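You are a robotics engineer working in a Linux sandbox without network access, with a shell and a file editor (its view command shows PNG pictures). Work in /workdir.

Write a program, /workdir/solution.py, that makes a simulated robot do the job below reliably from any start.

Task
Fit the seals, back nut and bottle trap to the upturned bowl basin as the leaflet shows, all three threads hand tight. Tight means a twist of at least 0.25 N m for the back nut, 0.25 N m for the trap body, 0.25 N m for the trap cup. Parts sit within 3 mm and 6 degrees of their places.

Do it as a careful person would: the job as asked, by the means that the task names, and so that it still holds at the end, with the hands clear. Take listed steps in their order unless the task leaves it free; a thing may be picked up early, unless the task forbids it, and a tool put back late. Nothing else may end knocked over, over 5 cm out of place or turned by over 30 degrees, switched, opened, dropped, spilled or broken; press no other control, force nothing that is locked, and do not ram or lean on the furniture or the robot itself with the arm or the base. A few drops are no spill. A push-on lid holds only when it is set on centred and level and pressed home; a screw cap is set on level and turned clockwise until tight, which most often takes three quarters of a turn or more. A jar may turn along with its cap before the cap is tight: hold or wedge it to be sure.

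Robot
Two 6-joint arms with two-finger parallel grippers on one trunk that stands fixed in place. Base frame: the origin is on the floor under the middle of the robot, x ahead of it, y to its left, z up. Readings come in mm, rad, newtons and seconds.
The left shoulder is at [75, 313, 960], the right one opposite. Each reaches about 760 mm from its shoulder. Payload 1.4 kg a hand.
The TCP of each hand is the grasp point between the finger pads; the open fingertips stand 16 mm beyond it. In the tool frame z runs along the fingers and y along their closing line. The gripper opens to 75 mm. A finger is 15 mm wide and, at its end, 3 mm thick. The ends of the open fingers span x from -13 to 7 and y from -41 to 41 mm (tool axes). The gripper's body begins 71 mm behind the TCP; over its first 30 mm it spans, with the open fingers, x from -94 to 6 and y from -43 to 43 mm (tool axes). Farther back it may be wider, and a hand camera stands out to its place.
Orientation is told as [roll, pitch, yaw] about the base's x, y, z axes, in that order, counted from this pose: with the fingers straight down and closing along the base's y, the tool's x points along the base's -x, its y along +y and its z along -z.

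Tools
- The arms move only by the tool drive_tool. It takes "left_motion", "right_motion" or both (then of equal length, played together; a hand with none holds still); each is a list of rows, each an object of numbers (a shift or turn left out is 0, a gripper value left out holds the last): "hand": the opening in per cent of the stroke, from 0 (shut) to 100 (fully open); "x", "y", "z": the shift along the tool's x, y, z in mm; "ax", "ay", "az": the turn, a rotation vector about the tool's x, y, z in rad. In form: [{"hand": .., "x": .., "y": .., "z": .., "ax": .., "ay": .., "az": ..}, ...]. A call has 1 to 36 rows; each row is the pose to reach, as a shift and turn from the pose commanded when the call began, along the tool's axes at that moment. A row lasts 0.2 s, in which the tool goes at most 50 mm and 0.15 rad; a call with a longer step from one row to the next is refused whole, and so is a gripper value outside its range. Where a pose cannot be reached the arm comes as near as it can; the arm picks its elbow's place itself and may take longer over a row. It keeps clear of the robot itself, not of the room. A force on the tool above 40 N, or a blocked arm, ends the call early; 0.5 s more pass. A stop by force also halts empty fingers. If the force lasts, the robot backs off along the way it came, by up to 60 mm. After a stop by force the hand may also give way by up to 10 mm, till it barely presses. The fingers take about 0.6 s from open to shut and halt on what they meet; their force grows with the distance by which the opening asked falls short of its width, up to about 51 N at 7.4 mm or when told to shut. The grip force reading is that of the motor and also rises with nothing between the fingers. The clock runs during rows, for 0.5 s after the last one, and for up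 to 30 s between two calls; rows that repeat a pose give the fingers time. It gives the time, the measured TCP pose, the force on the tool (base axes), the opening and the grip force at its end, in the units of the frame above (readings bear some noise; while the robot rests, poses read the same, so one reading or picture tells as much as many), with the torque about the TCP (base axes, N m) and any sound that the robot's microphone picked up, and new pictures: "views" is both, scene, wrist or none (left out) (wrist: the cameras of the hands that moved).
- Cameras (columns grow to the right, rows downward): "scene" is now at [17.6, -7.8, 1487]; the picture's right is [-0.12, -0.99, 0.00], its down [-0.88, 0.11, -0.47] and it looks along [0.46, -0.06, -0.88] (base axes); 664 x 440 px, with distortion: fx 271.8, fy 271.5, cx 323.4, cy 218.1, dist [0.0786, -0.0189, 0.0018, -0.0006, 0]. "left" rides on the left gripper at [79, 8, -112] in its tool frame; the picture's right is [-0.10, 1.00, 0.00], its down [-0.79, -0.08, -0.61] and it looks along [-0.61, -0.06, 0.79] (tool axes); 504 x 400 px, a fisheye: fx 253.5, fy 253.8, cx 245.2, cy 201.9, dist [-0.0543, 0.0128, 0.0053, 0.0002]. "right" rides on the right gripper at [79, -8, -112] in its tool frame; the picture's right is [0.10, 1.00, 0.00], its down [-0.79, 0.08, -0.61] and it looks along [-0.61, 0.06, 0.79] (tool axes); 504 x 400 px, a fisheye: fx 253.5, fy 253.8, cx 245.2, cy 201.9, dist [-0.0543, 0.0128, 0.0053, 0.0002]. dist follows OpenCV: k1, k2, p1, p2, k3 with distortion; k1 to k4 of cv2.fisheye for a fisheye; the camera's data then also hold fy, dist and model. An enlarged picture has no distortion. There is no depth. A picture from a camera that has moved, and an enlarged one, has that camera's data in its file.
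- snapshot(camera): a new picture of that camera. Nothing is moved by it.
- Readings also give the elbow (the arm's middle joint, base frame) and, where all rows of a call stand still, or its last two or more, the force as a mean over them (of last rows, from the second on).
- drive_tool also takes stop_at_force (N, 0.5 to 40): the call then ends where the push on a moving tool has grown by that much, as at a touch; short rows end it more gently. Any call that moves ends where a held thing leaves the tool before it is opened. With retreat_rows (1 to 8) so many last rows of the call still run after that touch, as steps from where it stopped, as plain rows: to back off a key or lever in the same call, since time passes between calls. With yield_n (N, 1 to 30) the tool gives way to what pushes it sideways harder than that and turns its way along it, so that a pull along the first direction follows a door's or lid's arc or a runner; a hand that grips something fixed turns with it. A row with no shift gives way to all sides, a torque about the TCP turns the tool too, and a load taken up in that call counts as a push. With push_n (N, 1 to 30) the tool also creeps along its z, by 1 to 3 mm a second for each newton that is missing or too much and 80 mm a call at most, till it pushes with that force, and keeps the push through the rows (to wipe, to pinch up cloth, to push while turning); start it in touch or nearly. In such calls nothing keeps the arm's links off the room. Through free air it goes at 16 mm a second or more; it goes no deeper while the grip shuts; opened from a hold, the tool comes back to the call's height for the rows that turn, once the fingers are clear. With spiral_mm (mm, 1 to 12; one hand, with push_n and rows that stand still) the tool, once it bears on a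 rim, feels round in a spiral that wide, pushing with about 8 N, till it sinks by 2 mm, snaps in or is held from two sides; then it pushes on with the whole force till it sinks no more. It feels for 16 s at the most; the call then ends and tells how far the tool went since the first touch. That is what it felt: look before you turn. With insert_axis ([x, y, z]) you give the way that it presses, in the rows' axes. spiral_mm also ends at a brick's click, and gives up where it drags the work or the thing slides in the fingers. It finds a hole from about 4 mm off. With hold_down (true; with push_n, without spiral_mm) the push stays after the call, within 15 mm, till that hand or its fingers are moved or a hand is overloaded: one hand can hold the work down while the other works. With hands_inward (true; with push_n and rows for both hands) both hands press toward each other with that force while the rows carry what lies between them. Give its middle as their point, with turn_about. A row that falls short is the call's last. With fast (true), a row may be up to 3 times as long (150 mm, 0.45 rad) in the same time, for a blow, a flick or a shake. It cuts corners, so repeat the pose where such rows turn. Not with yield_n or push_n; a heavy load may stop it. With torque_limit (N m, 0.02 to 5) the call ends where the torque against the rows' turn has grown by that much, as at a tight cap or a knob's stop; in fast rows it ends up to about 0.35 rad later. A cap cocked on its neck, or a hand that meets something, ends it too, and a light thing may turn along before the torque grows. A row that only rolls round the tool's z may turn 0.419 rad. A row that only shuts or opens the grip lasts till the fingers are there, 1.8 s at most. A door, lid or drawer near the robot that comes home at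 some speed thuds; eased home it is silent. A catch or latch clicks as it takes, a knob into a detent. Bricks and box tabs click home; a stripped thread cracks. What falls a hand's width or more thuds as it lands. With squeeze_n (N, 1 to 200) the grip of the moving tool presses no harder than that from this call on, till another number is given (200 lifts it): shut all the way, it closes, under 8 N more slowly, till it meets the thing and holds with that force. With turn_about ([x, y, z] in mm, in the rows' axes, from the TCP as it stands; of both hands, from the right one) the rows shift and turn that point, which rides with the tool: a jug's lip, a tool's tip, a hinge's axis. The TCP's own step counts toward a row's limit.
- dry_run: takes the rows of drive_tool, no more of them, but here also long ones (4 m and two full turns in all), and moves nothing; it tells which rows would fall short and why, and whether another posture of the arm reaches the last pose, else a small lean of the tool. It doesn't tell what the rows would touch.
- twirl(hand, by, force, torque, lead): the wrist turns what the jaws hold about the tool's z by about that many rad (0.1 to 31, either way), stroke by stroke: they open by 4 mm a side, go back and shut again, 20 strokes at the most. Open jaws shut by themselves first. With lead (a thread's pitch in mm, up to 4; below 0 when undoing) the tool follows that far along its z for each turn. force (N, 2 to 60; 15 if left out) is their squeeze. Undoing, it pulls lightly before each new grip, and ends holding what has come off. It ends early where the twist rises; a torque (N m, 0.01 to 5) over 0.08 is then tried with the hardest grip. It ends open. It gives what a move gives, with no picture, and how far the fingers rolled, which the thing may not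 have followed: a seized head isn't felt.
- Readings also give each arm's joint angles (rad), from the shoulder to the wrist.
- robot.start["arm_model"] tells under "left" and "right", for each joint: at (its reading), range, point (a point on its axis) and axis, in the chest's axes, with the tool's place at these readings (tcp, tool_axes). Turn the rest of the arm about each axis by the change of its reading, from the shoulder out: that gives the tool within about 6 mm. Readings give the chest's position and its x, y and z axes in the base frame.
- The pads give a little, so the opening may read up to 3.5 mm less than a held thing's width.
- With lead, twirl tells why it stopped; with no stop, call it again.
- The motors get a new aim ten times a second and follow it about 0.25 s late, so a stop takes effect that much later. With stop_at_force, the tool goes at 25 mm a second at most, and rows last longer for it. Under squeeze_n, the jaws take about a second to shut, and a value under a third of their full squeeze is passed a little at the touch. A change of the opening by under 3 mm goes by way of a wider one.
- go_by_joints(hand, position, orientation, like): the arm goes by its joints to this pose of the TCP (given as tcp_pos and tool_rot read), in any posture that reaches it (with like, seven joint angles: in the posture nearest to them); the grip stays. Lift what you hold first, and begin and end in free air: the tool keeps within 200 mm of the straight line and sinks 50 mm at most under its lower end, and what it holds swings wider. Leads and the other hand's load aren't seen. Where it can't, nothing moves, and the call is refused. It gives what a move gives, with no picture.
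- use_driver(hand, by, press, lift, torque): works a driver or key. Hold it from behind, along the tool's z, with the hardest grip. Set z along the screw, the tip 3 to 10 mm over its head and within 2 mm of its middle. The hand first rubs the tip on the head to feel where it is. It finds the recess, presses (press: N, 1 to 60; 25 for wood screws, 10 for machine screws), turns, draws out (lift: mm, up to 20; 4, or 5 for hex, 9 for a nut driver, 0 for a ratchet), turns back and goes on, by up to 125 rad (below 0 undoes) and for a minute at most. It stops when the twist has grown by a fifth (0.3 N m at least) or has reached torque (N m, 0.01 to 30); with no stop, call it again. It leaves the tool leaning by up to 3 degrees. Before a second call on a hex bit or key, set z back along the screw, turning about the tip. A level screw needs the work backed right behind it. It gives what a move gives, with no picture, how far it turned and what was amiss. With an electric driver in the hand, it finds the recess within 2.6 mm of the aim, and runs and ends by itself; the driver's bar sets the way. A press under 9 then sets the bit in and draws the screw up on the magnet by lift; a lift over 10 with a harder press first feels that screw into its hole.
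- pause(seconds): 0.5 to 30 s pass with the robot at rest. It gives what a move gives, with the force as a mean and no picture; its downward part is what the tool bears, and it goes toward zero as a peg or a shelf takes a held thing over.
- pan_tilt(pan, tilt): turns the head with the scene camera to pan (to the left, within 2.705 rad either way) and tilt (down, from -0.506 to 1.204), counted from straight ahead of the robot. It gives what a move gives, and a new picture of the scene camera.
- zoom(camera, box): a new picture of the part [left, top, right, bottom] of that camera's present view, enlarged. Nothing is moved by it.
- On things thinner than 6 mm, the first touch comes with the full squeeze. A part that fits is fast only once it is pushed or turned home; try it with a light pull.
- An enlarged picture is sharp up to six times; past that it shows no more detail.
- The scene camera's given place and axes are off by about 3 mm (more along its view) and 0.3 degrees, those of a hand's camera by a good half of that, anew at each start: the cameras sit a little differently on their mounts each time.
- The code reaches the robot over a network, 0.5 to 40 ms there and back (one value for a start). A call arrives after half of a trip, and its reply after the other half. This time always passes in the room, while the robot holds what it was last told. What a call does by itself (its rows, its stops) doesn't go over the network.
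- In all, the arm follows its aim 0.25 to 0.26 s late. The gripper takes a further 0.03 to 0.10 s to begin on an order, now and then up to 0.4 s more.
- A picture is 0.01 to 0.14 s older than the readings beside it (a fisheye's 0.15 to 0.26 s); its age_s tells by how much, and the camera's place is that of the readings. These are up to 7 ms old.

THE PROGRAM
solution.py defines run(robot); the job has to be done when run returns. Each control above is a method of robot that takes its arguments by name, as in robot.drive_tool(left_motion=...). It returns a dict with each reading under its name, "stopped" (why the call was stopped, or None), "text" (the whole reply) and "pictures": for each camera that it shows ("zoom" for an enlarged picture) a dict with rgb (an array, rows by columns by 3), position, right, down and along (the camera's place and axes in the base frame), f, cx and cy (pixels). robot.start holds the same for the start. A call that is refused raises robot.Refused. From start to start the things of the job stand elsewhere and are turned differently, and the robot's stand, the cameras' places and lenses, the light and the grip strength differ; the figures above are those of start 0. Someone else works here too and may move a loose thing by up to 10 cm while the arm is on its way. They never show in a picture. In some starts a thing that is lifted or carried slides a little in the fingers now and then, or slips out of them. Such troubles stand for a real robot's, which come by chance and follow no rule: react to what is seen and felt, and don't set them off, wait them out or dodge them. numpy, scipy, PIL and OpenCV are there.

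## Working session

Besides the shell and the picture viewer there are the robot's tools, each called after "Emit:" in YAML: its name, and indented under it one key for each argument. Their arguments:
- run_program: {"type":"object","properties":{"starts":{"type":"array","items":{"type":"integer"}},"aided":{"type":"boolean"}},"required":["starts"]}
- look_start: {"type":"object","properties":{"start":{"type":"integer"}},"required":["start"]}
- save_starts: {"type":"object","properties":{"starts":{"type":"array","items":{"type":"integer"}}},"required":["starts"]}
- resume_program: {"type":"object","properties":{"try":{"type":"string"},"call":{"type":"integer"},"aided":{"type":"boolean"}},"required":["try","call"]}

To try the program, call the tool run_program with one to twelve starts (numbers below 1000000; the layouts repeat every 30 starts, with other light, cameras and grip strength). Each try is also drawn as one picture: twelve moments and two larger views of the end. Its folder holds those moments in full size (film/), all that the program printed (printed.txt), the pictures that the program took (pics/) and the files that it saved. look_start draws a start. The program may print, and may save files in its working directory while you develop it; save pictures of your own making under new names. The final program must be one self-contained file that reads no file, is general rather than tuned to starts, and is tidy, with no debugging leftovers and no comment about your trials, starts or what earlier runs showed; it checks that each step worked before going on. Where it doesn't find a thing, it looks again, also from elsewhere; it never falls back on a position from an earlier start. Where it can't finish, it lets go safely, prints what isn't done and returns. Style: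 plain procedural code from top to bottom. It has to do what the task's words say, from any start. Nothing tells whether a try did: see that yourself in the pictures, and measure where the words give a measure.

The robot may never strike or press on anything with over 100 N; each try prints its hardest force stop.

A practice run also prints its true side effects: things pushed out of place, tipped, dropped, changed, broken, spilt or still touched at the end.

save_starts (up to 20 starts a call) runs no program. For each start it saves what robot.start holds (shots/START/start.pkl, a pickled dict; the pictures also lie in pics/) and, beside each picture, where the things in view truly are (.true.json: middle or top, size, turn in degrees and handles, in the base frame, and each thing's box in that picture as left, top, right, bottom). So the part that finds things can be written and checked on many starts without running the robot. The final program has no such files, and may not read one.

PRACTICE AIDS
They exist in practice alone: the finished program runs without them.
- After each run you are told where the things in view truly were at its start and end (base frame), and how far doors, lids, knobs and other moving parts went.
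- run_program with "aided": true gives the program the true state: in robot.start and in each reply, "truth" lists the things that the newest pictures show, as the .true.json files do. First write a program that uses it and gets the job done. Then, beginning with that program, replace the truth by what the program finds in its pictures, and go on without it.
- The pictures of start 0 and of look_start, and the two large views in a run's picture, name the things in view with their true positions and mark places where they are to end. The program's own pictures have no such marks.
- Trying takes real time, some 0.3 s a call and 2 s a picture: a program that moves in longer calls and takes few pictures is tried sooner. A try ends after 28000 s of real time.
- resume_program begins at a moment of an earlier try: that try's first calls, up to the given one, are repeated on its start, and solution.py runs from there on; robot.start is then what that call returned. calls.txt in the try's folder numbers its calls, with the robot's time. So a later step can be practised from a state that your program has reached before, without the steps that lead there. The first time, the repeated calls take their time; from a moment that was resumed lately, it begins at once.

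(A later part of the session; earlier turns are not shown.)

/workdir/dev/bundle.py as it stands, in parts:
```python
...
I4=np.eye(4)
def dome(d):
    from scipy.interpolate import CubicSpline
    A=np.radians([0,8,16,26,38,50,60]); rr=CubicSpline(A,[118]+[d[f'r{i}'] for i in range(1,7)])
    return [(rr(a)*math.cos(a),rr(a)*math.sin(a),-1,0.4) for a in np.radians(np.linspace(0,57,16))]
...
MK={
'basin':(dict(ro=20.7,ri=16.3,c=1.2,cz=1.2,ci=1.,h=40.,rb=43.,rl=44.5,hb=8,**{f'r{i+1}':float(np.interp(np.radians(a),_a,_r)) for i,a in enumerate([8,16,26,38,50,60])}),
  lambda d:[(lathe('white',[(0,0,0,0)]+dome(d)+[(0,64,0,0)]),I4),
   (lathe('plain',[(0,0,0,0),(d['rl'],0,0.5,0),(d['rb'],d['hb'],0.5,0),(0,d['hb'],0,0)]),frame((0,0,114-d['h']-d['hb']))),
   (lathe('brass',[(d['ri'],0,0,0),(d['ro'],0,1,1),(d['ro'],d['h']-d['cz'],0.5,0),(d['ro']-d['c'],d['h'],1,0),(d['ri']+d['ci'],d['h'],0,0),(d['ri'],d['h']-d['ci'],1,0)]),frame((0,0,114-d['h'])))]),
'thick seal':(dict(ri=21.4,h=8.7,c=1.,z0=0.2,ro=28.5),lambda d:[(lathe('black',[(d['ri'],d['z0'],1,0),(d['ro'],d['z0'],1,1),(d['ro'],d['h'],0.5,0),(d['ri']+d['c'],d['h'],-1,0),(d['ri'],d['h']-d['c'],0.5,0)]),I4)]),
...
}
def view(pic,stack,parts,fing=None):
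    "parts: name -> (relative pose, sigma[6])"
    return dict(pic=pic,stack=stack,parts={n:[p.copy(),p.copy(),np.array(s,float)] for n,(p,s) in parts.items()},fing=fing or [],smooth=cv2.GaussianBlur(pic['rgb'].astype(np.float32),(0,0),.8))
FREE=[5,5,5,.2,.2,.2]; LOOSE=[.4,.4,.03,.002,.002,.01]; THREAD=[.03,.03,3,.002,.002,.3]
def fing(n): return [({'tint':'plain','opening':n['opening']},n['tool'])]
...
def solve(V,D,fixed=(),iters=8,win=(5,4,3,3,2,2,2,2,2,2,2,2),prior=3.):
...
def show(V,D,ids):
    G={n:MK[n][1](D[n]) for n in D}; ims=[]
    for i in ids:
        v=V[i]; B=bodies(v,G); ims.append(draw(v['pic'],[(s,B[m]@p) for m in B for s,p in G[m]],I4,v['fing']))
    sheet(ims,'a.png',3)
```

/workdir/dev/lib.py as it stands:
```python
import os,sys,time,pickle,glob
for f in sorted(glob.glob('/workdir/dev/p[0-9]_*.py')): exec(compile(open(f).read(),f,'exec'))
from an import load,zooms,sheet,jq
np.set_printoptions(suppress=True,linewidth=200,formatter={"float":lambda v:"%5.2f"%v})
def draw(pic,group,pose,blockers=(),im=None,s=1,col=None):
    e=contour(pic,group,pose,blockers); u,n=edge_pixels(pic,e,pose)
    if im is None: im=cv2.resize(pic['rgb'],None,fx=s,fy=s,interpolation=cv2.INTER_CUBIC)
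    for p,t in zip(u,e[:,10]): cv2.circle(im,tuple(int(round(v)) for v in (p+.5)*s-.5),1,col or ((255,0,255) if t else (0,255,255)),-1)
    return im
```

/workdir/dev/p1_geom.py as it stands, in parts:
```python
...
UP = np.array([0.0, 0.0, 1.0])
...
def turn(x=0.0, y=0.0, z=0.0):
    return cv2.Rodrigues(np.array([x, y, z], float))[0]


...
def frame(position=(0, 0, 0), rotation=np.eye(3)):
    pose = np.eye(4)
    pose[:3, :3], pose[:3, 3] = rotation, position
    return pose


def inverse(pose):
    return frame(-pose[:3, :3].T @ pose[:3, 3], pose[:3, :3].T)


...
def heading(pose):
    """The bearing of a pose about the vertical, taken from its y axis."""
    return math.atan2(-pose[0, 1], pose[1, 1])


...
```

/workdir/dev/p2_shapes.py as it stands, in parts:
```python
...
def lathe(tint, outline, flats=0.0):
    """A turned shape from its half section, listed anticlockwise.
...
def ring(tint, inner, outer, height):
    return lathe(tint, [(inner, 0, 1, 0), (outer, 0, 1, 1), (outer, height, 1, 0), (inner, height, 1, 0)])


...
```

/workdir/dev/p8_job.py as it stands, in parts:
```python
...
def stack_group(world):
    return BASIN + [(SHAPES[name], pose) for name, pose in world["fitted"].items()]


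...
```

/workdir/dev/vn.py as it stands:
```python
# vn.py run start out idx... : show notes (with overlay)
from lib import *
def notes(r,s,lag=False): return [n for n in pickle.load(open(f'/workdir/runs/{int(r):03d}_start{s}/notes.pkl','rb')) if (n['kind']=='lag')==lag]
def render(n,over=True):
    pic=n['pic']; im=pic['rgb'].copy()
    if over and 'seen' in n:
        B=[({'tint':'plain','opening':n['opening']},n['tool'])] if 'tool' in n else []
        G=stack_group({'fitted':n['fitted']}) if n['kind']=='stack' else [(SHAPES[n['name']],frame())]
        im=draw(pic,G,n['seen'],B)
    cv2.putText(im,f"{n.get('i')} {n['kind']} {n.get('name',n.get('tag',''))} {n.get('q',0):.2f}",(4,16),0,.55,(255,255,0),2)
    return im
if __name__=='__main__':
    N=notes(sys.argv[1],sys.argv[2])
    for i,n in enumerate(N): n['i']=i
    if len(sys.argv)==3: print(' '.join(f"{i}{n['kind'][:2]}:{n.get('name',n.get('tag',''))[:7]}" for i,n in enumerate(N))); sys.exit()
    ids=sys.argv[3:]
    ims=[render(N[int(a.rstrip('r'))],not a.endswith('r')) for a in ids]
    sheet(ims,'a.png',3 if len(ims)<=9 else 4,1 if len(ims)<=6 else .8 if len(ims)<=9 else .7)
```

```bash
cd /workdir; f=runs/016_start18/printed.txt; wc $f; grep -n '^#' $f; awk '/^# stepped/{exit} {print}' $f | grep -v '^  held\|^  stack' | cut -c1-170 | sed 's/  */ /g' | head -120
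```

```text
  499  7734 44162 runs/016_start18/printed.txt
1:# thick seal (np.float64(1.020317867285293), 'right') [30. 60. 30.]
26:# slip washer (np.float64(1.2928653215775923), 'left') [ 30.  61. -30.]
55:# back nut (np.float64(1.3), 'left') [ 30. 383. -30.]
135:# stepped washer (np.float64(1.3), 'left') [ 30. -49. -30.]
156:# trap body (np.float64(1.2511307809441587), 'right') [34. 10. 30.]
273:# dip tube (np.float64(1.164840923369384), 'right') [38. 10. 30.]
301:# cup seal (np.float64(1.2022615618883175), 'left') [ 38. -29. -30.]
328:# trap cup (np.float64(1.1533923428324764), 'right') [42.  0. 30.]
# thick seal (np.float64(1.020317867285293), 'right') [30. 60. 30.]
 fingers [-0.47 -0.97 -0.74] 0.9510460088840019
 part thick seal [-1.4 3.54 1.54] [ 0.56 -0.01 0. ] 0.78
 part thick seal [-0.27 -0.63 -0.34] [-0.04 -0.03 0. ] 0.8
 grip 55.5 31.7 [-0.14 -0.98 -1.06]
 miss [ -2.53 7.12 -15.59] [ 0.23 -0.59 1.06] 24
 miss [-0.54 0.52 -0.02] [-0.6 -0.13 -0.08] 32
 miss [ 0.06 -0.33 0.68] [-0.67 -0.18 -0.16] 42
 truth ('thick seal', [536.0, 1.0, 846.0], 160.0, 0, [841.0, 851.0])
 sink 0.0 111.8 99.8
 sink 0.0 99.8 88.7
 sink 0.0 88.7 75.3
 truth ('thick seal', [536.0, 0.0, 806.0], 160.0, 1, [801.0, 811.0])
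 fitted thick seal [-0.05 0.22 75.06] 160 0.67 0.78
 truth ('thick seal', [536.0, 0.0, 804.0], 160.0, 0, [799.0, 808.0])
# slip washer (np.float64(1.2928653215775923), 'left') [ 30. 61. -30.]
 fingers [1.69 2.06 2.33] 0.9808941278811056
 part slip washer [-1.4 2.06 -2.04] [0.42 0.38 0. ] 0.86
 part slip washer [-0.15 0.89 0.21] [ 0.11 0.07 -0. ] 0.93
 grip 55.1 31.0 [-0.65 0.69 -0.49]
 miss [ 0.12 1.61 -21.94] [0.12 0.69 0.33] 74
 miss [-0.7 -0.18 -2.16] [-0.29 0.64 -0.34] 80
 miss [ 0.09 1.13 -1.51] [ 0.08 0.27 -0.03] 91
 miss [-0.29 -0.46 -0.26] [-0.24 0.25 -0.35] 98
 truth ('slip washer', [536.0, 0.0, 845.0], -174.0, 0, [843.0, 848.0])
 sink 0.0 111.9 102.5
 sink 0.0 102.5 92.2
 sink 0.0 92.2 93.3
 sink 1.0 93.3 85.9
 truth ('slip washer', [535.0, 1.0, 813.0], -175.0, 1, [811.0, 816.0])
 fitted slip washer [ 0.16 0.04 82.86] -175 0.54 0.78
 truth ('slip washer', [535.0, 0.0, 810.0], -175.0, 0, [808.0, 812.0])
# back nut (np.float64(1.3), 'left') [ 30. 383. -30.]
 part back nut [ 0.8 -1.58 -3.32] [-0.13 0.56 -0.74] 0.9
 part back nut [-0.07 -0.38 0.21] [ 0.03 0.07 -0.02] 0.87
 grip 50.3 31.4 [ 0.51 -0.11 0.1 ]
 miss [ 6.85 4.24 -9.31] [-0.94 -0.91 0.79] 122
 miss [-0.22 -0.92 -0.07] [-0.55 -0.02 -0.06] 127
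 miss [ 1.44 -0.65 1.24] [-0.28 -0.56 0.17] 138
 miss [ 0.28 -0.59 0.96] [-0.22 -0.33 0.01] 149
 truth ('back nut', [535.0, 1.0, 848.0], 1.0, 0, [842.0, 855.0])
 sink 0.0 110.9 96.9
 sink 0.0 96.9 93.8
 sink 0.0 93.8 93.2
 sink 1.0 93.2 93.8
 sink 2.0 93.8 93.0
 sink 3.0 93.0 93.4
 truth ('back nut', [535.0, 0.0, 825.0], 0.0, 0, [819.0, 831.0])
 fitted back nut [ 0.1 -0.04 93.88] 0 0.54 0.83
 truth ('back nut', [535.0, 0.0, 825.0], 0.0, 0, [819.0, 831.0])
 strokes right [45. 60.]
 fitted back nut [ 0.05 0.01 93.97] 0 0.64 0.81
 fitted back nut [ 0.03 -0.02 93.99] 0 0.58 0.81
 turn 1 0.8 [-0.1, 0.08, 0.11] [-6.2, -6.2, 1.2] [ 0.3 1.7 -1.4 1.6 0.9 1.2] ([535.0, 0.0, 825.0], -29.0) [535.0, 0.0] -90.0 50.2
 fitted back nut [ 0.02 0. 93.64] -29 0.55 0.81
 turn 2 1.0 [0.0, -0.01, 0.15] [-5.7, -5.9, 0.3] [ 0.4 1.8 -1.7 1.9 1. 1.6] ([535.0, 0.0, 824.0], -88.0) [535.0, 0.0] -90.0 50.0
 fitted back nut [ 0.02 -0.01 93.27] -89 0.57 0.86
 turn 3 0.7 [-0.09, 0.13, 0.1] [-5.8, -6.2, 1.2] [ 0.4 1.9 -1.6 1.7 0.9 1.2] ([535.0, 0.0, 824.0], -149.0) [535.0, 0.0] -90.0 49.8
 fitted back nut [ 0.03 -0. 92.91] -149 0.56 0.85
 turn 4 0.4 [0.09, 0.0, 0.14] [-5.7, -5.1, -0.3] [ 0.2 1.7 -1.1 1. 0.8 0.7] ([535.0, 0.0, 823.0], 152.0) [535.0, 0.0] -90.0 49.8
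 fitted back nut [ 0.01 0.01 92.53] 151 0.56 0.84
 turn 5 0.8 [0.05, -0.13, 0.12] [-7.5, -6.3, 1.9] [ 0.4 1.7 -1.4 1.6 0.9 1.3] ([535.0, 0.0, 823.0], 92.0) [535.0, 0.0] -90.0 50.1
 fitted back nut [ 0.03 -0.01 92.15] 91 0.55 0.82
 turn 6 0.8 [0.0, -0.07, 0.15] [-5.9, -6.2, 1.2] [ 0.4 1.8 -1.4 1.5 1. 1.4] ([535.0, 0.0, 823.0], 31.0) [535.0, 0.0] -90.0 49.9
 fitted back nut [ 0.02 -0.02 91.76] 31 0.56 0.79
 turn 7 0.7 [-0.06, 0.12, 0.11] [-5.5, -5.9, 1.6] [ 0.4 1.6 -1.2 1.3 0.9 1.2] ([535.0, 0.0, 822.0], -29.0) [535.0, 0.0] -90.0 50.2
 fitted back nut [ 0.01 -0.01 91.38] -29 0.56 0.85
 turn 8 0.6 [0.02, -0.07, 0.12] [-7.7, -5.8, 1.4] [ 0.2 1.7 -1.1 1.2 0.8 0.9] ([535.0, 0.0, 822.0], -89.0) [535.0, 0.0] -90.0 50.2
 fitted back nut [ 0.03 -0.01 90.99] -89 0.57 0.84
 turn 9 0.5 [-0.01, 0.12, 0.12] [-5.5, -5.8, 1.1] [ 0.4 1.8 -1.3 1.3 0.8 1. ] ([535.0, 0.0, 822.0], -148.0) [535.0, 0.0] -90.0 50.4
 fitted back nut [ 0.02 -0.01 90.61] -149 0.56 0.85
 turn 10 0.6 [0.01, -0.04, 0.13] [-5.4, -6.1, 2.1] [ 0.3 1.7 -1.1 1.2 0.8 1.1] ([535.0, 0.0, 821.0], 151.0) [535.0, 0.0] -90.0 50.1
 fitted back nut [ 0.02 -0. 90.24] 150 0.57 0.85
 turn 11 0.8 [-0.02, 0.22, 0.14] [-3.0, -3.6, 1.0] [ 0.4 1.8 -1.1 1.2 1.1 1.3] ([535.0, 0.0, 821.0], 91.0) [535.0, 0.0] -90.0 49.8
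 fitted back nut [ 0.02 -0. 89.87] 91 0.56 0.85
 turn 12 0.5 [-0.02, 0.12, 0.12] [-5.3, -6.3, 1.1] [ 0.4 1.7 -1.2 1.4 0.8 1. ] ([535.0, 0.0, 820.0], 31.0) [535.0, 0.0] -90.0 50.2
 fitted back nut [ 0.01 0.01 89.5 ] 30 0.55 0.82
 turn 13 0.7 [-0.07, 0.16, 0.13] [-6.1, -5.2, 1.3] [ 0.3 1.8 -1.1 1.3 0.8 1.2] ([535.0, 0.0, 820.0], -28.0) [535.0, 0.0] -90.0 49.9
 fitted back nut [ 0.01 -0. 89.13] -29 0.56 0.82
 turn 14 1.1 [-0.1, 0.16, 0.15] [-4.1, -5.1, 1.6] [ 0.4 1.8 -1.4 1.4 1.2 1.4] ([535.0, 0.0, 820.0], -88.0) [535.0, 0.0] -90.0 50.2
 fitted back nut [ 0.01 0. 88.76] -88 0.57 0.84
 turn 15 0.6 [-0.11, 0.21, 0.11] [-5.1, -6.6, 2.0] [ 0.5 1.8 -1.3 1.4 0.9 1.2] ([535.0, 0.0, 819.0], -149.0) [535.0, 0.0] -90.0 50.0
 fitted back nut [ 0.01 0.01 88.4 ] -150 0.57 0.86
 turn 16 45.5 [-0.15, 0.03, 0.11] [6.5, 2.5, 0.3] [ 0.4 -0.9 0.6 -0.2 0.9 1. ] ([535.0, 0.0, 819.0], -164.0) [535.0, 0.0] -90.0 50.0
 turn 16 30.9 [-0.05, 0.09, 0.11] [4.5, 2.3, 0.1] [ 0.3 -0.8 0.4 0.2 0.7 0.9] ([535.0, 0.0, 819.0], -179.0) [535.0, 0.0] -90.0 50.0
 turn 16 16.3 [-0.06, 0.11, 0.13] [-3.6, -4.6, 1.7] [ 0.4 1.5 -1. 1.2 0.9 0.9] ([535.0, 0.0, 819.0], 167.0) [535.0, 0.0] -90.0 50.0
 turn 16 2.0 [-0.01, -0.05, 0.12] [-5.6, -5.6, 0.9] [ 0.3 1.8 -1.4 1.8 0.8 1.1] ([535.0, 0.0, 819.0], 153.0) [535.0, 0.0] -90.0 50.0
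 fitted back nut [ 0.02 0.02 88.05] 152 0.58 0.86
 turn 17 46.1 [-0.03, -0.1, 0.16] [5.8, 1.9, -0.2] [ 0.4 -1.1 1.1 -0.6 1.2 1.1] ([535.0, 0.0, 819.0], 137.0) [535.0, 0.0] -90.0 50.3
 turn 17 31.4 [-0.03, 0.04, 0.1] [5.2, 2.6, -0.6] [ 0.4 -1. 0.5 0.1 0.8 0.9] ([535.0, 0.0, 819.0], 122.0) [535.0, 0.0] -90.0 50.3
 turn 17 16.9 [-0.12, 0.12, 0.11] [-5.3, -3.6, 1.3] [ 0.3 1.8 -1.5 2. 0.8 1.1] ([535.0, 0.0, 819.0], 108.0) [535.0, 0.0] -90.0 50.3
 turn 17 2.5 [-0.03, 0.2, 0.14] [-4.5, -5.5, 0.5] [ 0.3 1.6 -1.3 1.7 0.9 1.1] ([535.0, 0.0, 819.0], 93.0) [535.0, 0.0] -90.0 50.3
 fitted back nut [ 0.03 0.01 87.71] 93 0.58 0.86
 turn 18 45.4 [0.09, -0.13, 0.11] [4.3, 1.7, -0.7] [ 0.4 -0.9 0.4 0.4 1.1 0.8] ([535.0, 0.0, 818.0], 75.0) [535.0, 0.0] -90.0 50.2
 turn 18 31.1 [-0.18, 0.17, 0.1] [6.6, 3.4, -0.2] [ 0.5 -0.9 0.5 0. 1.2 1.2] ([535.0, 0.0, 818.0], 61.0) [535.0, 0.0] -90.0 50.2
 turn 18 17.0 [-0.04, 0.1, 0.14] [-4.3, -4.3, 0.8] [ 0.4 1.6 -1.3 1.6 1.2 1.1] ([535.0, 0.0, 818.0], 47.0) [535.0, 0.0] -90.0 50.2
 turn 18 2.5 [-0.09, 0.2, 0.16] [-4.0, -5.1, 1.4] [ 0.4 1.9 -1.4 1.7 0.8 1.1] ([535.0, 0.0, 818.0], 33.0) [535.0, 0.0] -90.0 49.9
 fitted back nut [ 0. 0.02 87.32] 32 0.57 0.81
 turn 19 45.8 [0.01, -0.07, 0.1] [6.1, 2.0, -0.3] [ 0.5 -1. 0.7 -0.1 1.2 1.1] ([535.0, 0.0, 818.0], 16.0) [535.0, 0.0] -90.0 50.0
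 turn 19 31.6 [0.03, 0.04, 0.21] [3.5, 1.3, 1.0] [ 0.4 -0.9 0.8 -0.2 1.2 1.2] ([535.0, 0.0, 818.0], 2.0) [535.0, 0.0] -90.0 50.0
 turn 19 19.8 [0.25, 0.07, 0.93] [-5.2, -7.2, 1.7] [ 0.8 1.8 -1.7 2.1 3. 3.4] ([535.0, 0.0, 818.0], -9.0) [535.0, 0.0] -90.0 49.9
 fitted back nut [ 0.09 -0.04 87.13] -10 0.65 0.78
 truth ('back nut', [535.0, 0.0, 818.0], -10.0, 0, [812.0, 824.0])
```

```bash
cd /workdir; f=runs/016_start18/printed.txt; sed -n '135,365p' $f | grep -v '^  miss' | sed 's/  */ /g' | awk '/^ turn/{ if ($2>1 && $3>5 && $2<9) next; print $1,$2,$3,"Mz",$6, substr($0,index($0,"(")); next} /^ stack|^ held/{printf "%s:%s ",$1,($1=="held"?$(NF-1):$NF); next} {print}' | cut -c1-150 | head -150
```

```text
# stepped washer (np.float64(1.3), 'left') [ 30. -49. -30.]
 part stepped washer [ 0.76 -1.21 -2.34] [ 0.35 -0.02 0. ] 0.87
 part stepped washer [ 1.09 -0.73 0.88] [ 0.08 -0.14 0. ] 0.82
 grip 39.1 32.1 [ 0.49 0.2 -0.28]
held:0.77 stack:0.58 held:0.74 stack:0.55 held:0.76  truth ('stepped washer', [534.0, 0.0, 850.0], -65.0, 1, [845.0, 856.0])
 sink 0.0 112.9 109.4
 sink 0.0 109.4 110.3
 sink 1.0 110.3 108.3
 sink 0.0 108.3 108.3
 sink 1.0 108.3 108.1
 sink 2.0 108.1 107.9
 truth ('stepped washer', [534.0, 0.0, 840.0], -65.0, 0, [835.0, 846.0])
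 fitted stepped washer [ -0.05 -0.02 107.92] -62 0.53 0.93
 truth ('stepped washer', [534.0, 0.0, 837.0], -65.0, 0, [832.0, 843.0])
# trap body (np.float64(1.2511307809441587), 'right') [34. 10. 30.]
 part trap body [-0.33 -4.33 0.05] [-0.29 0.21 -0. ] 0.76
 part trap body [-2.96 -1.49 -1.08] [-0.11 0.54 -0. ] 0.81
 grip 45.0 32.1 [-0.04 -0.19 0.44]
held:0.86 stack:0.69 held:0.84 stack:0.66 held:0.85  truth ('trap body', [528.0, 1.0, 880.0], 85.0, 0, [847.0, 913.0])
 sink 0.0 110.3 110.0
 sink 1.0 110.0 110.3
 sink 2.0 110.3 109.1
 sink 3.0 109.1 109.1
 truth ('trap body', [529.0, 0.0, 871.0], 84.0, 0, [838.0, 904.0])
 fitted trap body [ 0.09 -0.02 109.15] 88 0.61 0.73
 truth ('trap body', [529.0, 0.0, 871.0], 84.0, 0, [838.0, 904.0])
 strokes right [50. 60.]
 fitted trap body [ 0.01 -0.03 109.5 ] 79 0.48 0.71
 fitted trap body [ 0.03 -0.04 112.07] 89 0.6 0.68
turn 1 45.4 Mz 0.09] ([529.0, 2.0, 871.0], 70.0) [535.0, 0.0] -90.0 44.9
turn 1 30.9 Mz 0.13] ([530.0, 3.0, 871.0], 55.0) [535.0, 0.0] -90.0 44.9
turn 1 16.2 Mz 0.14] ([531.0, 5.0, 871.0], 40.0) [535.0, 0.0] -90.0 44.9
turn 1 2.1 Mz 0.15] ([532.0, 5.0, 870.0], 26.0) [535.0, 0.0] -90.0 44.9
 fitted trap body [ 0. 0. 111.74] 31 0.7 0.7
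turn 2 1.6 Mz 0.16] ([538.0, 5.0, 870.0], -33.0) [535.0, 0.0] -90.0 45.0
 fitted trap body [ -0.01 0.02 111.41] -29 0.71 0.71
turn 3 1.7 Mz 0.13] ([541.0, 0.0, 870.0], -91.0) [535.0, 0.0] -90.0 44.9
 fitted trap body [ 0.02 -0.01 111.07] -86 0.7 0.7
turn 4 1.8 Mz 0.11] ([538.0, -6.0, 869.0], -149.0) [535.0, 0.0] -90.0 45.0
 fitted trap body [ -0.05 0.03 110.73] -143 0.7 0.69
turn 5 1.7 Mz 0.05] ([532.0, -6.0, 869.0], 152.0) [535.0, 0.0] -90.0 45.4
 fitted trap body [ -0. 0.03 110.38] 157 0.7 0.7
turn 6 1.6 Mz 0.14] ([528.0, -1.0, 869.0], 94.0) [535.0, 0.0] -90.0 45.2
 fitted trap body [ 0.02 0.05 110.05] 99 0.7 0.71
turn 7 1.7 Mz 0.16] ([531.0, 5.0, 868.0], 35.0) [535.0, 0.0] -90.0 45.1
 fitted trap body [ 0. 0.05 109.71] 41 0.7 0.69
turn 8 1.3 Mz 0.14] ([537.0, 6.0, 868.0], -23.0) [535.0, 0.0] -90.0 44.9
 fitted trap body [ 0. 0.03 109.36] -19 0.7 0.72
turn 9 45.7 Mz 0.13] ([539.0, 5.0, 868.0], -37.0) [535.0, 0.0] -90.0 45.0
turn 9 31.2 Mz 0.12] ([540.0, 4.0, 868.0], -52.0) [535.0, 0.0] -90.0 45.0
turn 9 16.9 Mz 0.15] ([540.0, 2.0, 868.0], -66.0) [535.0, 0.0] -90.0 45.0
turn 9 2.2 Mz 0.11] ([541.0, 1.0, 868.0], -81.0) [535.0, 0.0] -90.0 45.0
 fitted trap body [ -0.06 0.04 109.03] -76 0.69 0.68
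turn 10 45.4 Mz 0.12] ([541.0, -1.0, 867.0], -95.0) [535.0, 0.0] -90.0 44.9
turn 10 30.8 Mz 0.13] ([541.0, -2.0, 867.0], -110.0) [535.0, 0.0] -90.0 44.7
turn 10 16.1 Mz 0.15] ([540.0, -4.0, 867.0], -124.0) [535.0, 0.0] -90.0 44.7
turn 10 1.3 Mz 0.12] ([539.0, -5.0, 867.0], -139.0) [535.0, 0.0] -90.0 44.7
 fitted trap body [ -0.06 0.08 108.69] -134 0.7 0.69
turn 11 45.8 Mz 0.12] ([538.0, -6.0, 867.0], -153.0) [535.0, 0.0] -90.0 44.5
turn 11 31.0 Mz 0.1] ([536.0, -6.0, 867.0], -168.0) [535.0, 0.0] -90.0 44.5
turn 11 16.5 Mz 0.12] ([534.0, -6.0, 867.0], 178.0) [535.0, 0.0] -90.0 44.5
turn 11 1.6 Mz 0.13] ([533.0, -6.0, 867.0], 163.0) [535.0, 0.0] -90.0 44.5
 fitted trap body [ -0. 0.02 108.34] 167 0.71 0.72
turn 12 45.9 Mz 0.1] ([532.0, -6.0, 867.0], 149.0) [535.0, 0.0] -90.0 43.9
turn 12 31.2 Mz 0.09] ([530.0, -5.0, 867.0], 134.0) [535.0, 0.0] -90.0 43.9
turn 12 16.5 Mz 0.14] ([529.0, -3.0, 866.0], 120.0) [535.0, 0.0] -90.0 43.9
turn 12 1.9 Mz 0.15] ([529.0, -2.0, 866.0], 106.0) [535.0, 0.0] -90.0 43.8
 fitted trap body [ 0.02 0.02 107.99] 109 0.71 0.7
turn 13 45.8 Mz 0.15] ([528.0, 0.0, 866.0], 91.0) [535.0, 0.0] -90.0 43.7
turn 13 31.0 Mz 0.12] ([529.0, 1.0, 866.0], 77.0) [535.0, 0.0] -90.0 43.7
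turn 13 16.3 Mz 0.09] ([529.0, 3.0, 866.0], 62.0) [535.0, 0.0] -90.0 43.7
turn 13 2.0 Mz 0.12] ([530.0, 4.0, 866.0], 47.0) [535.0, 0.0] -90.0 43.7
 fitted trap body [ 0.03 0.05 107.62] 50 0.71 0.73
turn 14 45.8 Mz 0.1] ([531.0, 5.0, 866.0], 33.0) [535.0, 0.0] -90.0 44.1
turn 14 31.2 Mz 0.09] ([533.0, 6.0, 866.0], 18.0) [535.0, 0.0] -90.0 44.1
turn 14 16.4 Mz 0.12] ([534.0, 6.0, 866.0], 3.0) [535.0, 0.0] -90.0 43.9
turn 14 1.7 Mz 0.1] ([536.0, 6.0, 866.0], -12.0) [535.0, 0.0] -90.0 43.9
 fitted trap body [ 0.03 0.09 107.27] -9 0.72 0.74
turn 15 45.9 Mz 0.11] ([538.0, 5.0, 866.0], -26.0) [535.0, 0.0] -90.0 44.0
turn 15 31.5 Mz 0.16] ([539.0, 4.0, 865.0], -41.0) [535.0, 0.0] -90.0 44.0
turn 15 16.8 Mz 0.12] ([540.0, 3.0, 865.0], -55.0) [535.0, 0.0] -90.0 44.0
turn 15 2.1 Mz 0.13] ([541.0, 2.0, 865.0], -70.0) [535.0, 0.0] -90.0 44.0
 fitted trap body [ -0.01 0.06 106.91] -67 0.71 0.72
turn 16 45.8 Mz 0.12] ([541.0, 0.0, 865.0], -85.0) [535.0, 0.0] -90.0 44.0
turn 16 31.2 Mz 0.12] ([541.0, -1.0, 865.0], -100.0) [535.0, 0.0] -90.0 44.0
turn 16 16.7 Mz 0.13] ([540.0, -3.0, 865.0], -115.0) [535.0, 0.0] -90.0 44.0
turn 16 2.1 Mz 0.12] ([540.0, -4.0, 865.0], -129.0) [535.0, 0.0] -90.0 44.1
 fitted trap body [ -0.03 0.1 106.57] -125 0.7 0.71
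turn 17 45.5 Mz 0.12] ([538.0, -5.0, 865.0], -144.0) [535.0, 0.0] -90.0 44.3
turn 17 30.9 Mz 0.14] ([537.0, -6.0, 865.0], -159.0) [535.0, 0.0] -90.0 44.3
turn 17 16.3 Mz 0.12] ([535.0, -6.0, 865.0], -173.0) [535.0, 0.0] -90.0 44.3
turn 17 2.0 Mz 0.12] ([534.0, -6.0, 865.0], 173.0) [535.0, 0.0] -90.0 44.3
 fitted trap body [ 0.03 0.11 106.21] 178 0.7 0.68
turn 18 45.9 Mz 0.12] ([532.0, -6.0, 864.0], 158.0) [535.0, 0.0] -90.0 44.4
turn 18 31.0 Mz 0.11] ([531.0, -5.0, 864.0], 143.0) [535.0, 0.0] -90.0 44.4
turn 18 16.1 Mz 0.1] ([530.0, -4.0, 864.0], 128.0) [535.0, 0.0] -90.0 44.4
turn 18 1.5 Mz 0.11] ([529.0, -3.0, 864.0], 113.0) [535.0, 0.0] -90.0 44.4
 fitted trap body [ 0.05 0.06 105.85] 119 0.7 0.7
turn 19 45.5 Mz 0.11] ([529.0, -1.0, 864.0], 98.0) [535.0, 0.0] -90.0 44.8
turn 19 31.2 Mz 0.2] ([529.0, 0.0, 864.0], 84.0) [535.0, 0.0] -90.0 44.8
turn 19 18.6 Mz 0.66] ([529.0, 1.0, 864.0], 76.0) [535.0, 0.0] -90.0 45.0
 fitted trap body [ 0.04 0.01 105.46] 78 0.67 0.77
 truth ('trap body', [529.0, 1.0, 864.0], 76.0, 0, [831.0, 897.0])
# dip tube (np.float64(1.164840923369384), 'right') [38. 10. 30.]
 part dip tube [-3.06 -1.18 -1.65] [ 0.15 -0.6 -0. ] 0.8
 part dip tube [-1.72 1. 0.44] [-0.26 0.68 -0. ] 0.76
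 grip 27.6 32.3 [-0.49 -0.64 0.1 ]
held:0.77 stack:0.7 held:0.76 stack:0.67 held:0.76 stack:0.68 held:0.79 stack:0.67 held:0.77  truth ('dip tube', [533.0, -1.0, 932.0], -155.0, 1, [901
 sink 0.0 168.6 158.1
 sink 0.0 158.1 145.3
 sink 0.0 145.3 134.1
 sink 0.0 134.1 132.6
 sink 1.0 132.6 133.3
 sink 2.0 133.3 132.8
 sink 3.0 132.8 133.0
 truth ('dip tube', [535.0, 0.0, 892.0], -155.0, 1, [861.0, 923.0])
 fitted dip tube [ 0.09 -0.1 136.3 ] -158 0.62 0.61
 truth ('dip tube', [536.0, 0.0, 892.0], -155.0, 0, [861.0, 923.0])
# cup seal (np.float64(1.2022615618883175), 'left') [ 38. -29. -30.]
 part cup seal [0.19 1.04 2.15] [-0.16 -0.96 0. ] 0.82
 part cup seal [-0.16 -0.46 0.16] [-0.16 0.01 -0. ] 0.77
 grip 53.3 32.7 [0.66 0.14 0.64]
held:0.76 stack:0.61 held:0.78 stack:0.66 held:0.75 stack:0.67 held:0.76 stack:0.65 held:0.76  truth ('cup seal', [537.0, -2.0, 929.0], -85.0, 0, [927
 sink 0.0 195.1 183.8
 sink 0.0 183.8 173.9
 sink 0.0 173.9 172.1
 sink 1.0 172.1 171.7
 sink 2.0 171.7 172.1
 sink 3.0 172.1 170.9
 truth ('cup seal', [538.0, -2.0, 899.0], -85.0, 1, [896.0, 901.0])
 fitted cup seal [ -0. -0.03 167.63] -84 0.41 0.16
 truth ('cup seal', [538.0, -2.0, 893.0], -88.0, 24, [876.0, 911.0])
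# trap cup (np.float64(1.1533923428324764), 'right') [42. 0. 30.]
 part trap cup [ 1.12 -1.34 -4.3 ] [ 0.4 0.24 -0. ] 0.5
 part trap cup [-5.23 -1.56 2.45] [-1.09 0.05 0. ] 0.72
 grip 56.3 32.1 [-0.38 -1.1 0.4 ]
held:0.84 stack:0.53 held:0.86 stack:0.53 held:0.89 stack:0.53 held:0.91  truth ('trap cup', [535.0, 0.0, 953.0], -87.0, 0, [926.0, 980.0])
 sink 0.0 189.5 174.1
 sink 0.0 174.1 174.9
 sink 1.0 174.9 173.1
 sink 2.0 173.1 172.2
 sink 3.0 172.2 172.6
 truth ('trap cup', [534.0, 0.0, 926.0], -87.0, 1, [899.0, 953.0])
 fitted trap cup [ 0.01 -0.01 175.89] -85 0.54 0.35
 truth ('trap cup', [547.0, 0.0, 921.0], -93.0, 23, [885.0, 956.0])
 strokes right [50. 60.]
 fitted trap cup [ 0.02 -0.02 175.99] -87 0.35 0.37
 fitted trap cup [ -0.13 -0.01 179.32] -86 0.44 0.3
turn 1 45.0 Mz 0.07] ([539.0, 3.0, 921.0], -105.0) [535.0, 0.0] -90.0 55.7
turn 1 30.2 Mz 0.09] ([541.0, 2.0, 921.0], -120.0) [535.0, 0.0] -90.0 55.7
```

```bash
cd /workdir/dev; python3 - <<'E'
s=open('vn.py').read()
s=s.replace("        im=draw(pic,G,n['seen'],B)\n","        im=draw(pic,G,n['seen'],B)\n        if n['kind']=='fitted': im=draw(pic,stack_group({'fitted':n['fitted']}),n['stack'],B+[(G[0][0],n['seen'])],im,col=(0,255,0))\n")
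open('vn.py','w').write(s)
E
python3 - <<'E'
import sys; sys.path.insert(0,'/workdir/dev')
import os; os.chdir('/workdir/dev')
from vn import *
N=notes(16,18); last=None; o=''
for i,n in enumerate(N):
    k=(n['kind'],n.get('name',n.get('tag','')))
    if n['kind'] in('fitted','held') and k!=last: o+=f' {i}:{k[0][0]}-{k[1]}'; last=k
print(o,len(N))
print([i for i,n in enumerate(N) if n['kind']=='fitted'])
E
```

```text
 5:h-thick seal 13:f-thick seal 19:h-slip washer 29:f-slip washer 32:h-back nut 42:f-back nut 81:h-stepped washer 87:f-stepped washer 90:h-trap body 96:f-trap body 139:h-dip tube 149:f-dip tube 152:h-cup seal 162:f-cup seal 165:h-trap cup 173:f-trap cup 234
[13, 29, 42, 43, 44, 45, 46, 47, 48, 49, 50, 51, 52, 53, 54, 55, 56, 57, 58, 59, 64, 69, 74, 78, 87, 96, 97, 98, 100, 102, 104, 106, 108, 110, 112, 114, 116, 118, 120, 122, 124, 126, 128, 130, 132, 134, 136, 149, 162, 173, 174, 175, 177, 179, 181, 183, 185, 187, 189, 191, 193, 195, 197, 199, 201, 203, 205, 207, 209, 211, 213, 215, 217, 219, 221, 223, 225, 227, 229, 231, 233]
```

```bash
cd /workdir/dev; rm -f ../pics/a.png; python3 vn.py 16 18 87r 94r 96r 136 147r 149 160r 171r 233r
```

```text
(no output)
```

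View /workdir/pics/a.png

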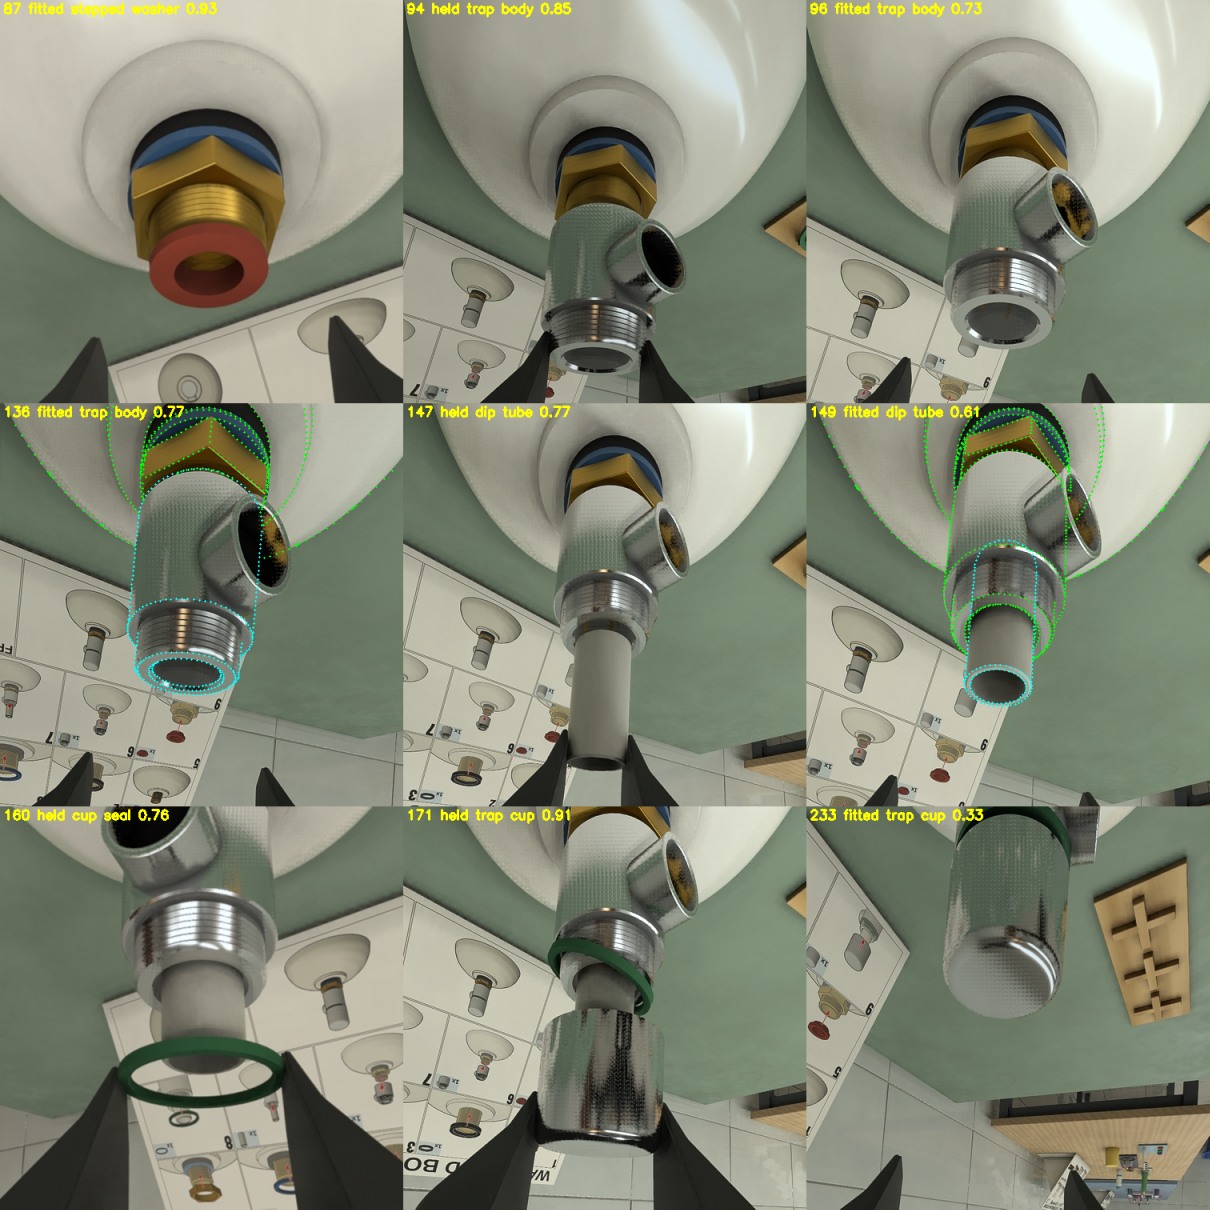

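```bash
cd /workdir/dev; python3 - <<'E'
s=open('bundle.py').read()
a=s.index("MK={"); b=s.index("def view(")
s=s[:a]+'''MK={
'basin':(dict(ro=20.73,ri=16.2,c=1.14,cz=2.0,ci=.96,h=40.,rb=43.1,rl=44.75,hb=6.6,r1=114.92,r2=112.54,r3=105.85,r4=96.05,r5=83.6,r6=75.22),
  lambda d:[(lathe('white',[(0,0,0,0)]+dome(d)+[(0,64,0,0)]),I4),
   (lathe('plain',[(0,0,0,0),(d['rl'],0,0.5,0),(d['rb'],d['hb'],0.5,0),(0,d['hb'],0,0)]),frame((0,0,114-d['h']-d['hb']))),
   (lathe('brass',[(d['ri'],0,0,0),(d['ro'],0,1,1),(d['ro'],d['h']-d['cz'],0.5,0),(d['ro']-d['c'],d['h'],1,0),(d['ri']+d['ci'],d['h'],0,0),(d['ri'],d['h']-d['ci'],1,0)]),frame((0,0,114-d['h'])))]),
'thick seal':(dict(ri=21.4,h=8.7,c=1.2,z0=0.,ro=28.5),lambda d:[(lathe('black',[(d['ri'],d['z0'],1,0),(d['ro'],d['z0'],1,1),(d['ro'],d['h'],0.5,0),(d['ri']+d['c'],d['h'],-1,0),(d['ri'],d['h']-d['c'],0.5,0)]),I4)]),
'slip washer':(dict(ri=22,h=3.9,z0=.1,ro=28.5),lambda d:[(lathe('blue',[(d['ri'],d['z0'],1,0),(d['ro'],d['z0'],1,1),(d['ro'],d['h'],1,0),(d['ri'],d['h'],1,0)]),I4)]),
'back nut':(dict(ri=21.6,h=11.6,f=25.5),lambda d:[(lathe('brass',[(d['ri'],0,1,0),(29.4,0,0,0),(29.4,d['h'],0,0),(d['ri'],d['h'],1,0)],d['f']),I4)]),
'stepped washer':(dict(ri=12.05,zf=7,rs=15.95,ro=20.5,h=11),lambda d:[(lathe('red',[(d['ri'],0,1,0),(d['rs'],0,1,1),(d['rs'],d['zf'],0,0),(d['ro'],d['zf'],1,1),(d['ro'],d['h'],1,0),(d['ri'],d['h'],1,0)]),I4)]),
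'dip tube':(dict(ri=12.1,h=62,ro=14.5),lambda d:[(ring('plain',d['ri'],d['ro'],d['h']),I4)]),
'cup seal':(dict(ri=23.5,h=3.4,ro=27.5),lambda d:[(ring('green',d['ri'],d['ro'],d['h']),I4)]),
'trap cup':(dict(rb=28.7,ro=28.5,z1=47.5,r2=28.3,z2=48.8,r3=27.1,z3=51,r4=24.9,z4=52.3),lambda d:[(lathe('plain',[(24,0,0,0),(d['rb'],0,1,1),(d['ro'],d['z1'],0,0),(d['r2'],d['z2'],-1,0),(d['r3'],d['z3'],-1,0),(d['r4'],d['z4'],-1,0),(0,52.5,0,0),(0,50,0,0),(24,50,0,0)]),I4)]),
'trap body':(dict(ro=27.5,zs=49.3,rt=23,rb=15.15,c=1.5,ct=1.4,h=66.2),lambda d:[(lathe('plain',[(21,0,0,0),(d['ro'],0,1,1),(d['ro'],d['zs'],1,0),(d['rt'],d['zs']+.5,0,1),(d['rt'],d['h']-d['ct'],-1,0),(d['rt']-d['ct'],d['h'],1,0),(d['rb']+d['c'],d['h'],1,0),(d['rb'],d['h']-d['c'],1,0),(d['rb'],20,0,0),(21,20,0,0)]),I4)]),
}
'''+s[b:]
s+='''
def views_from(r,s,every=6):
    "views of a run: line-ups (stack+held), fitted looks, picks"
    N=notes(r,s); V=[]; cnt={}
    def on(n,p):
        p=frame(p[:3,3]*UP,turn(z=heading(p)))
        if n in('thick seal','slip washer','stepped washer'): p[2,3]={'thick seal':74,'slip washer':83,'stepped washer':107}[n]
        return p,(THREAD if n in('back nut','trap body','trap cup') else [.4,.4,1,.01,.01,.01] if n in('dip tube','cup seal') else LOOSE)
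    for i,n in enumerate(N):
        if n['kind'] not in('stack','fitted','part'): continue
        if n['q']<.5: continue
        key=(n['kind'],n.get('name'),len(n.get('fitted',())),n['hand']); cnt[key]=cnt.get(key,-1)+1
        if n['kind']=='part':
            if cnt[key]==1: V.append(view(n['pic'],None,{n['name']:(n['seen'],FREE)},fing(n))); V[-1]['id']=(r,s,i)
            continue
        parts={m:on(m,p) for m,p in n['fitted'].items() if not(m=='stepped washer' and 'trap body' in n['fitted'])}
        if n['kind']=='fitted':
            if cnt[key]%every: continue
            st=n['stack']; parts[n['name']]=on(n['name'],inverse(st)@n['seen'])
            if n['name']=='trap body': parts.pop('stepped washer',None)
            if n['name']=='trap cup': parts.pop('dip tube',None)
        else:
            st=n['seen']
            if n['blockers']:
                if i+2<len(N) and N[i+2]['kind']=='stack': continue
                parts[N[i+1]['name']]=(inverse(st)@N[i+1]['seen'],FREE)
        V.append(view(n['pic'],st,parts,fing(n))); V[-1]['id']=(r,s,i); V[-1]['kind']=n['kind']
    return V
'''
open('bundle.py','w').write(s)
E
cat > b2.py <<'E'
from bundle import *
D={n:dict(MK[n][0]) for n in MK}
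V=[v for v in views_from(16,18,4) if v['id'][2]<162 or v['stack'] is None]
print(len(V))
t=time.time(); solve(V,D,[('thick seal','ro'),('slip washer','ro'),('basin','h'),('back nut','f'),('cup seal','ro'),('trap cup','ro'),('dip tube','ro'),('stepped washer','ro')],9); print(time.time()-t)
for v in V:
    if v['stack'] is not None and v['parts']: print(v['id'][2],v['kind'],*[f"{n.split()[1][:4]}{p[0][:3,3]}" for n,p in list(v['parts'].items())[-2:]])
ix={v['id'][2]:i for i,v in enumerate(V)}
show(V,D,[ix[k] for k in (87,94,96,147,149,160) if k in ix])
E
rm -f ../pics/a.png; python3 b2.py;  grep -A1 'miss' ../runs/016_start18/printed.txt | grep -B1 truth | grep -v '^--' | cut -c1-90
```

```text
37
basin {'ro': 20.8, 'ri': 16.24, 'c': 1.17, 'cz': 2.16, 'ci': 0.98, 'h': 40.0, 'rb': 43.16, 'rl': 45.13, 'hb': 6.11, 'r1': 113.84, 'r2': 112.34, 'r3': 105.89, 'r4': 96.14, 'r5': 85.81, 'r6': 74.86}
thick seal {'ri': 21.28, 'h': 9.01, 'c': 0.97, 'z0': 0.47, 'ro': 28.5}
slip washer {'ri': 22.09, 'h': 4.06, 'z0': 0.04, 'ro': 28.5}
back nut {'ri': 21.54, 'h': 11.48, 'f': 25.5}
stepped washer {'ri': 12.05, 'zf': 6.92, 'rs': 14.81, 'ro': 20.5, 'h': 10.92}
dip tube {'ri': 12.22, 'h': 61.9, 'ro': 14.5}
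cup seal {'ri': 24.21, 'h': 3.92, 'ro': 27.5}
trap cup {'rb': 28.7, 'ro': 28.5, 'z1': 47.5, 'r2': 28.3, 'z2': 48.8, 'r3': 27.1, 'z3': 51.0, 'r4': 24.9, 'z4': 52.3}
trap body {'ro': 27.53, 'zs': 48.89, 'rt': 22.87, 'rb': 15.21, 'c': 1.49, 'ct': 1.22, 'h': 65.67}
q [ 0.94  0.90  0.89  0.74  0.86  0.86  0.88  0.80  0.85  0.86  0.83  0.82  0.80  0.83  0.80  0.85  0.81  0.81  0.79  0.80  0.87  0.87  0.81  0.79  0.81  0.79  0.82  0.85  0.84  0.84  0.85  0.84  0.75
  0.78  0.75  0.89  0.75]
66.86189818382263
10 stack seal[ 0.78  0.74 116.81]
13 fitted seal[ 0.18  0.46 74.00]
14 stack seal[ 0.20  0.68 74.00]
15 stack seal[ 0.38  0.81 74.00]
16 stack seal[ 0.26  0.59 74.00]
26 stack seal[ 0.22  0.77 74.00] wash[ 1.01 -0.11 118.21]
29 fitted seal[ 0.25  0.73 74.00] wash[-0.29  0.62 83.00]
39 stack wash[-0.29  0.57 83.00] nut[-0.38  1.15 117.98]
42 fitted wash[-0.33  0.59 83.00] nut[-0.00 -0.00 94.02]
43 fitted wash[-0.32  0.41 83.00] nut[-0.00 -0.00 94.07]
47 fitted wash[-0.31  0.36 83.00] nut[-0.00  0.00 93.16]
51 fitted wash[-0.32  0.37 83.00] nut[-0.00 -0.00 91.60]
55 fitted wash[-0.29  0.35 83.00] nut[-0.00  0.00 90.13]
59 fitted wash[-0.29  0.34 83.00] nut[-0.00  0.00 88.64]
78 fitted wash[-0.40  0.44 83.00] nut[ 0.00 -0.00 87.16]
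84 stack nut[-0.00 -0.00 87.22] wash[ 0.31 -0.72 119.43]
87 fitted nut[-0.00 -0.00 87.46] wash[-0.06  0.00 107.00]
93 stack wash[ 0.00  0.00 107.00] body[-0.16  0.40 122.85]
96 fitted nut[ 0.00 -0.00 87.13] body[ 0.00 -0.00 113.29]
102 fitted nut[-0.00 -0.00 87.14] body[ 0.00  0.00 112.73]
110 fitted nut[-0.00  0.00 87.16] body[ 0.00 -0.00 111.21]
118 fitted nut[-0.00 -0.00 87.16] body[ 0.00  0.00 109.76]
126 fitted nut[-0.00  0.00 87.17] body[ 0.00 -0.00 108.22]
134 fitted nut[-0.00  0.00 87.19] body[ 0.00 -0.00 106.74]
146 stack body[ 0.00 -0.00 106.25] tube[-0.28 -0.16 176.25]
149 fitted body[-0.00 -0.00 106.38] tube[ 0.21 -0.05 136.28]
159 stack tube[ 0.13  0.22 136.52] seal[ 1.75 -1.42 201.81]
  miss [ 0.06 -0.33  0.68] [-0.67 -0.18 -0.16] 42
  truth ('thick seal', [536.0, 1.0, 846.0], 160.0, 0, [841.0, 851.0])
  miss [-0.29 -0.46 -0.26] [-0.24  0.25 -0.35] 98
  truth ('slip washer', [536.0, 0.0, 845.0], -174.0, 0, [843.0, 848.0])
  miss [ 0.28 -0.59  0.96] [-0.22 -0.33  0.01] 149
  truth ('back nut', [535.0, 1.0, 848.0], 1.0, 0, [842.0, 855.0])
  miss [-0.02  0.49 -1.03] [0.18 0.38 0.1 ] 349
  truth ('stepped washer', [534.0, 0.0, 850.0], -65.0, 1, [845.0, 856.0])
  miss [ 0.06 -0.27  0.18] [ 0.18  0.08 -0.11] 385
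  truth ('trap body', [528.0, 1.0, 880.0], 85.0, 0, [847.0, 913.0])
  miss [ 0.29  0.13 -0.11] [ 0.29 -0.08  0.3 ] 647
  truth ('dip tube', [533.0, -1.0, 932.0], -155.0, 1, [901.0, 964.0])
  miss [ 0.04  0.15 -0.56] [-0.14 -0.3  -0.08] 699
  truth ('cup seal', [537.0, -2.0, 929.0], -85.0, 0, [927.0, 931.0])
  miss [ 0.09 -0.49  0.64] [-0.14  0.04  0.11] 745
  truth ('trap cup', [535.0, 0.0, 953.0], -87.0, 0, [926.0, 980.0])
```

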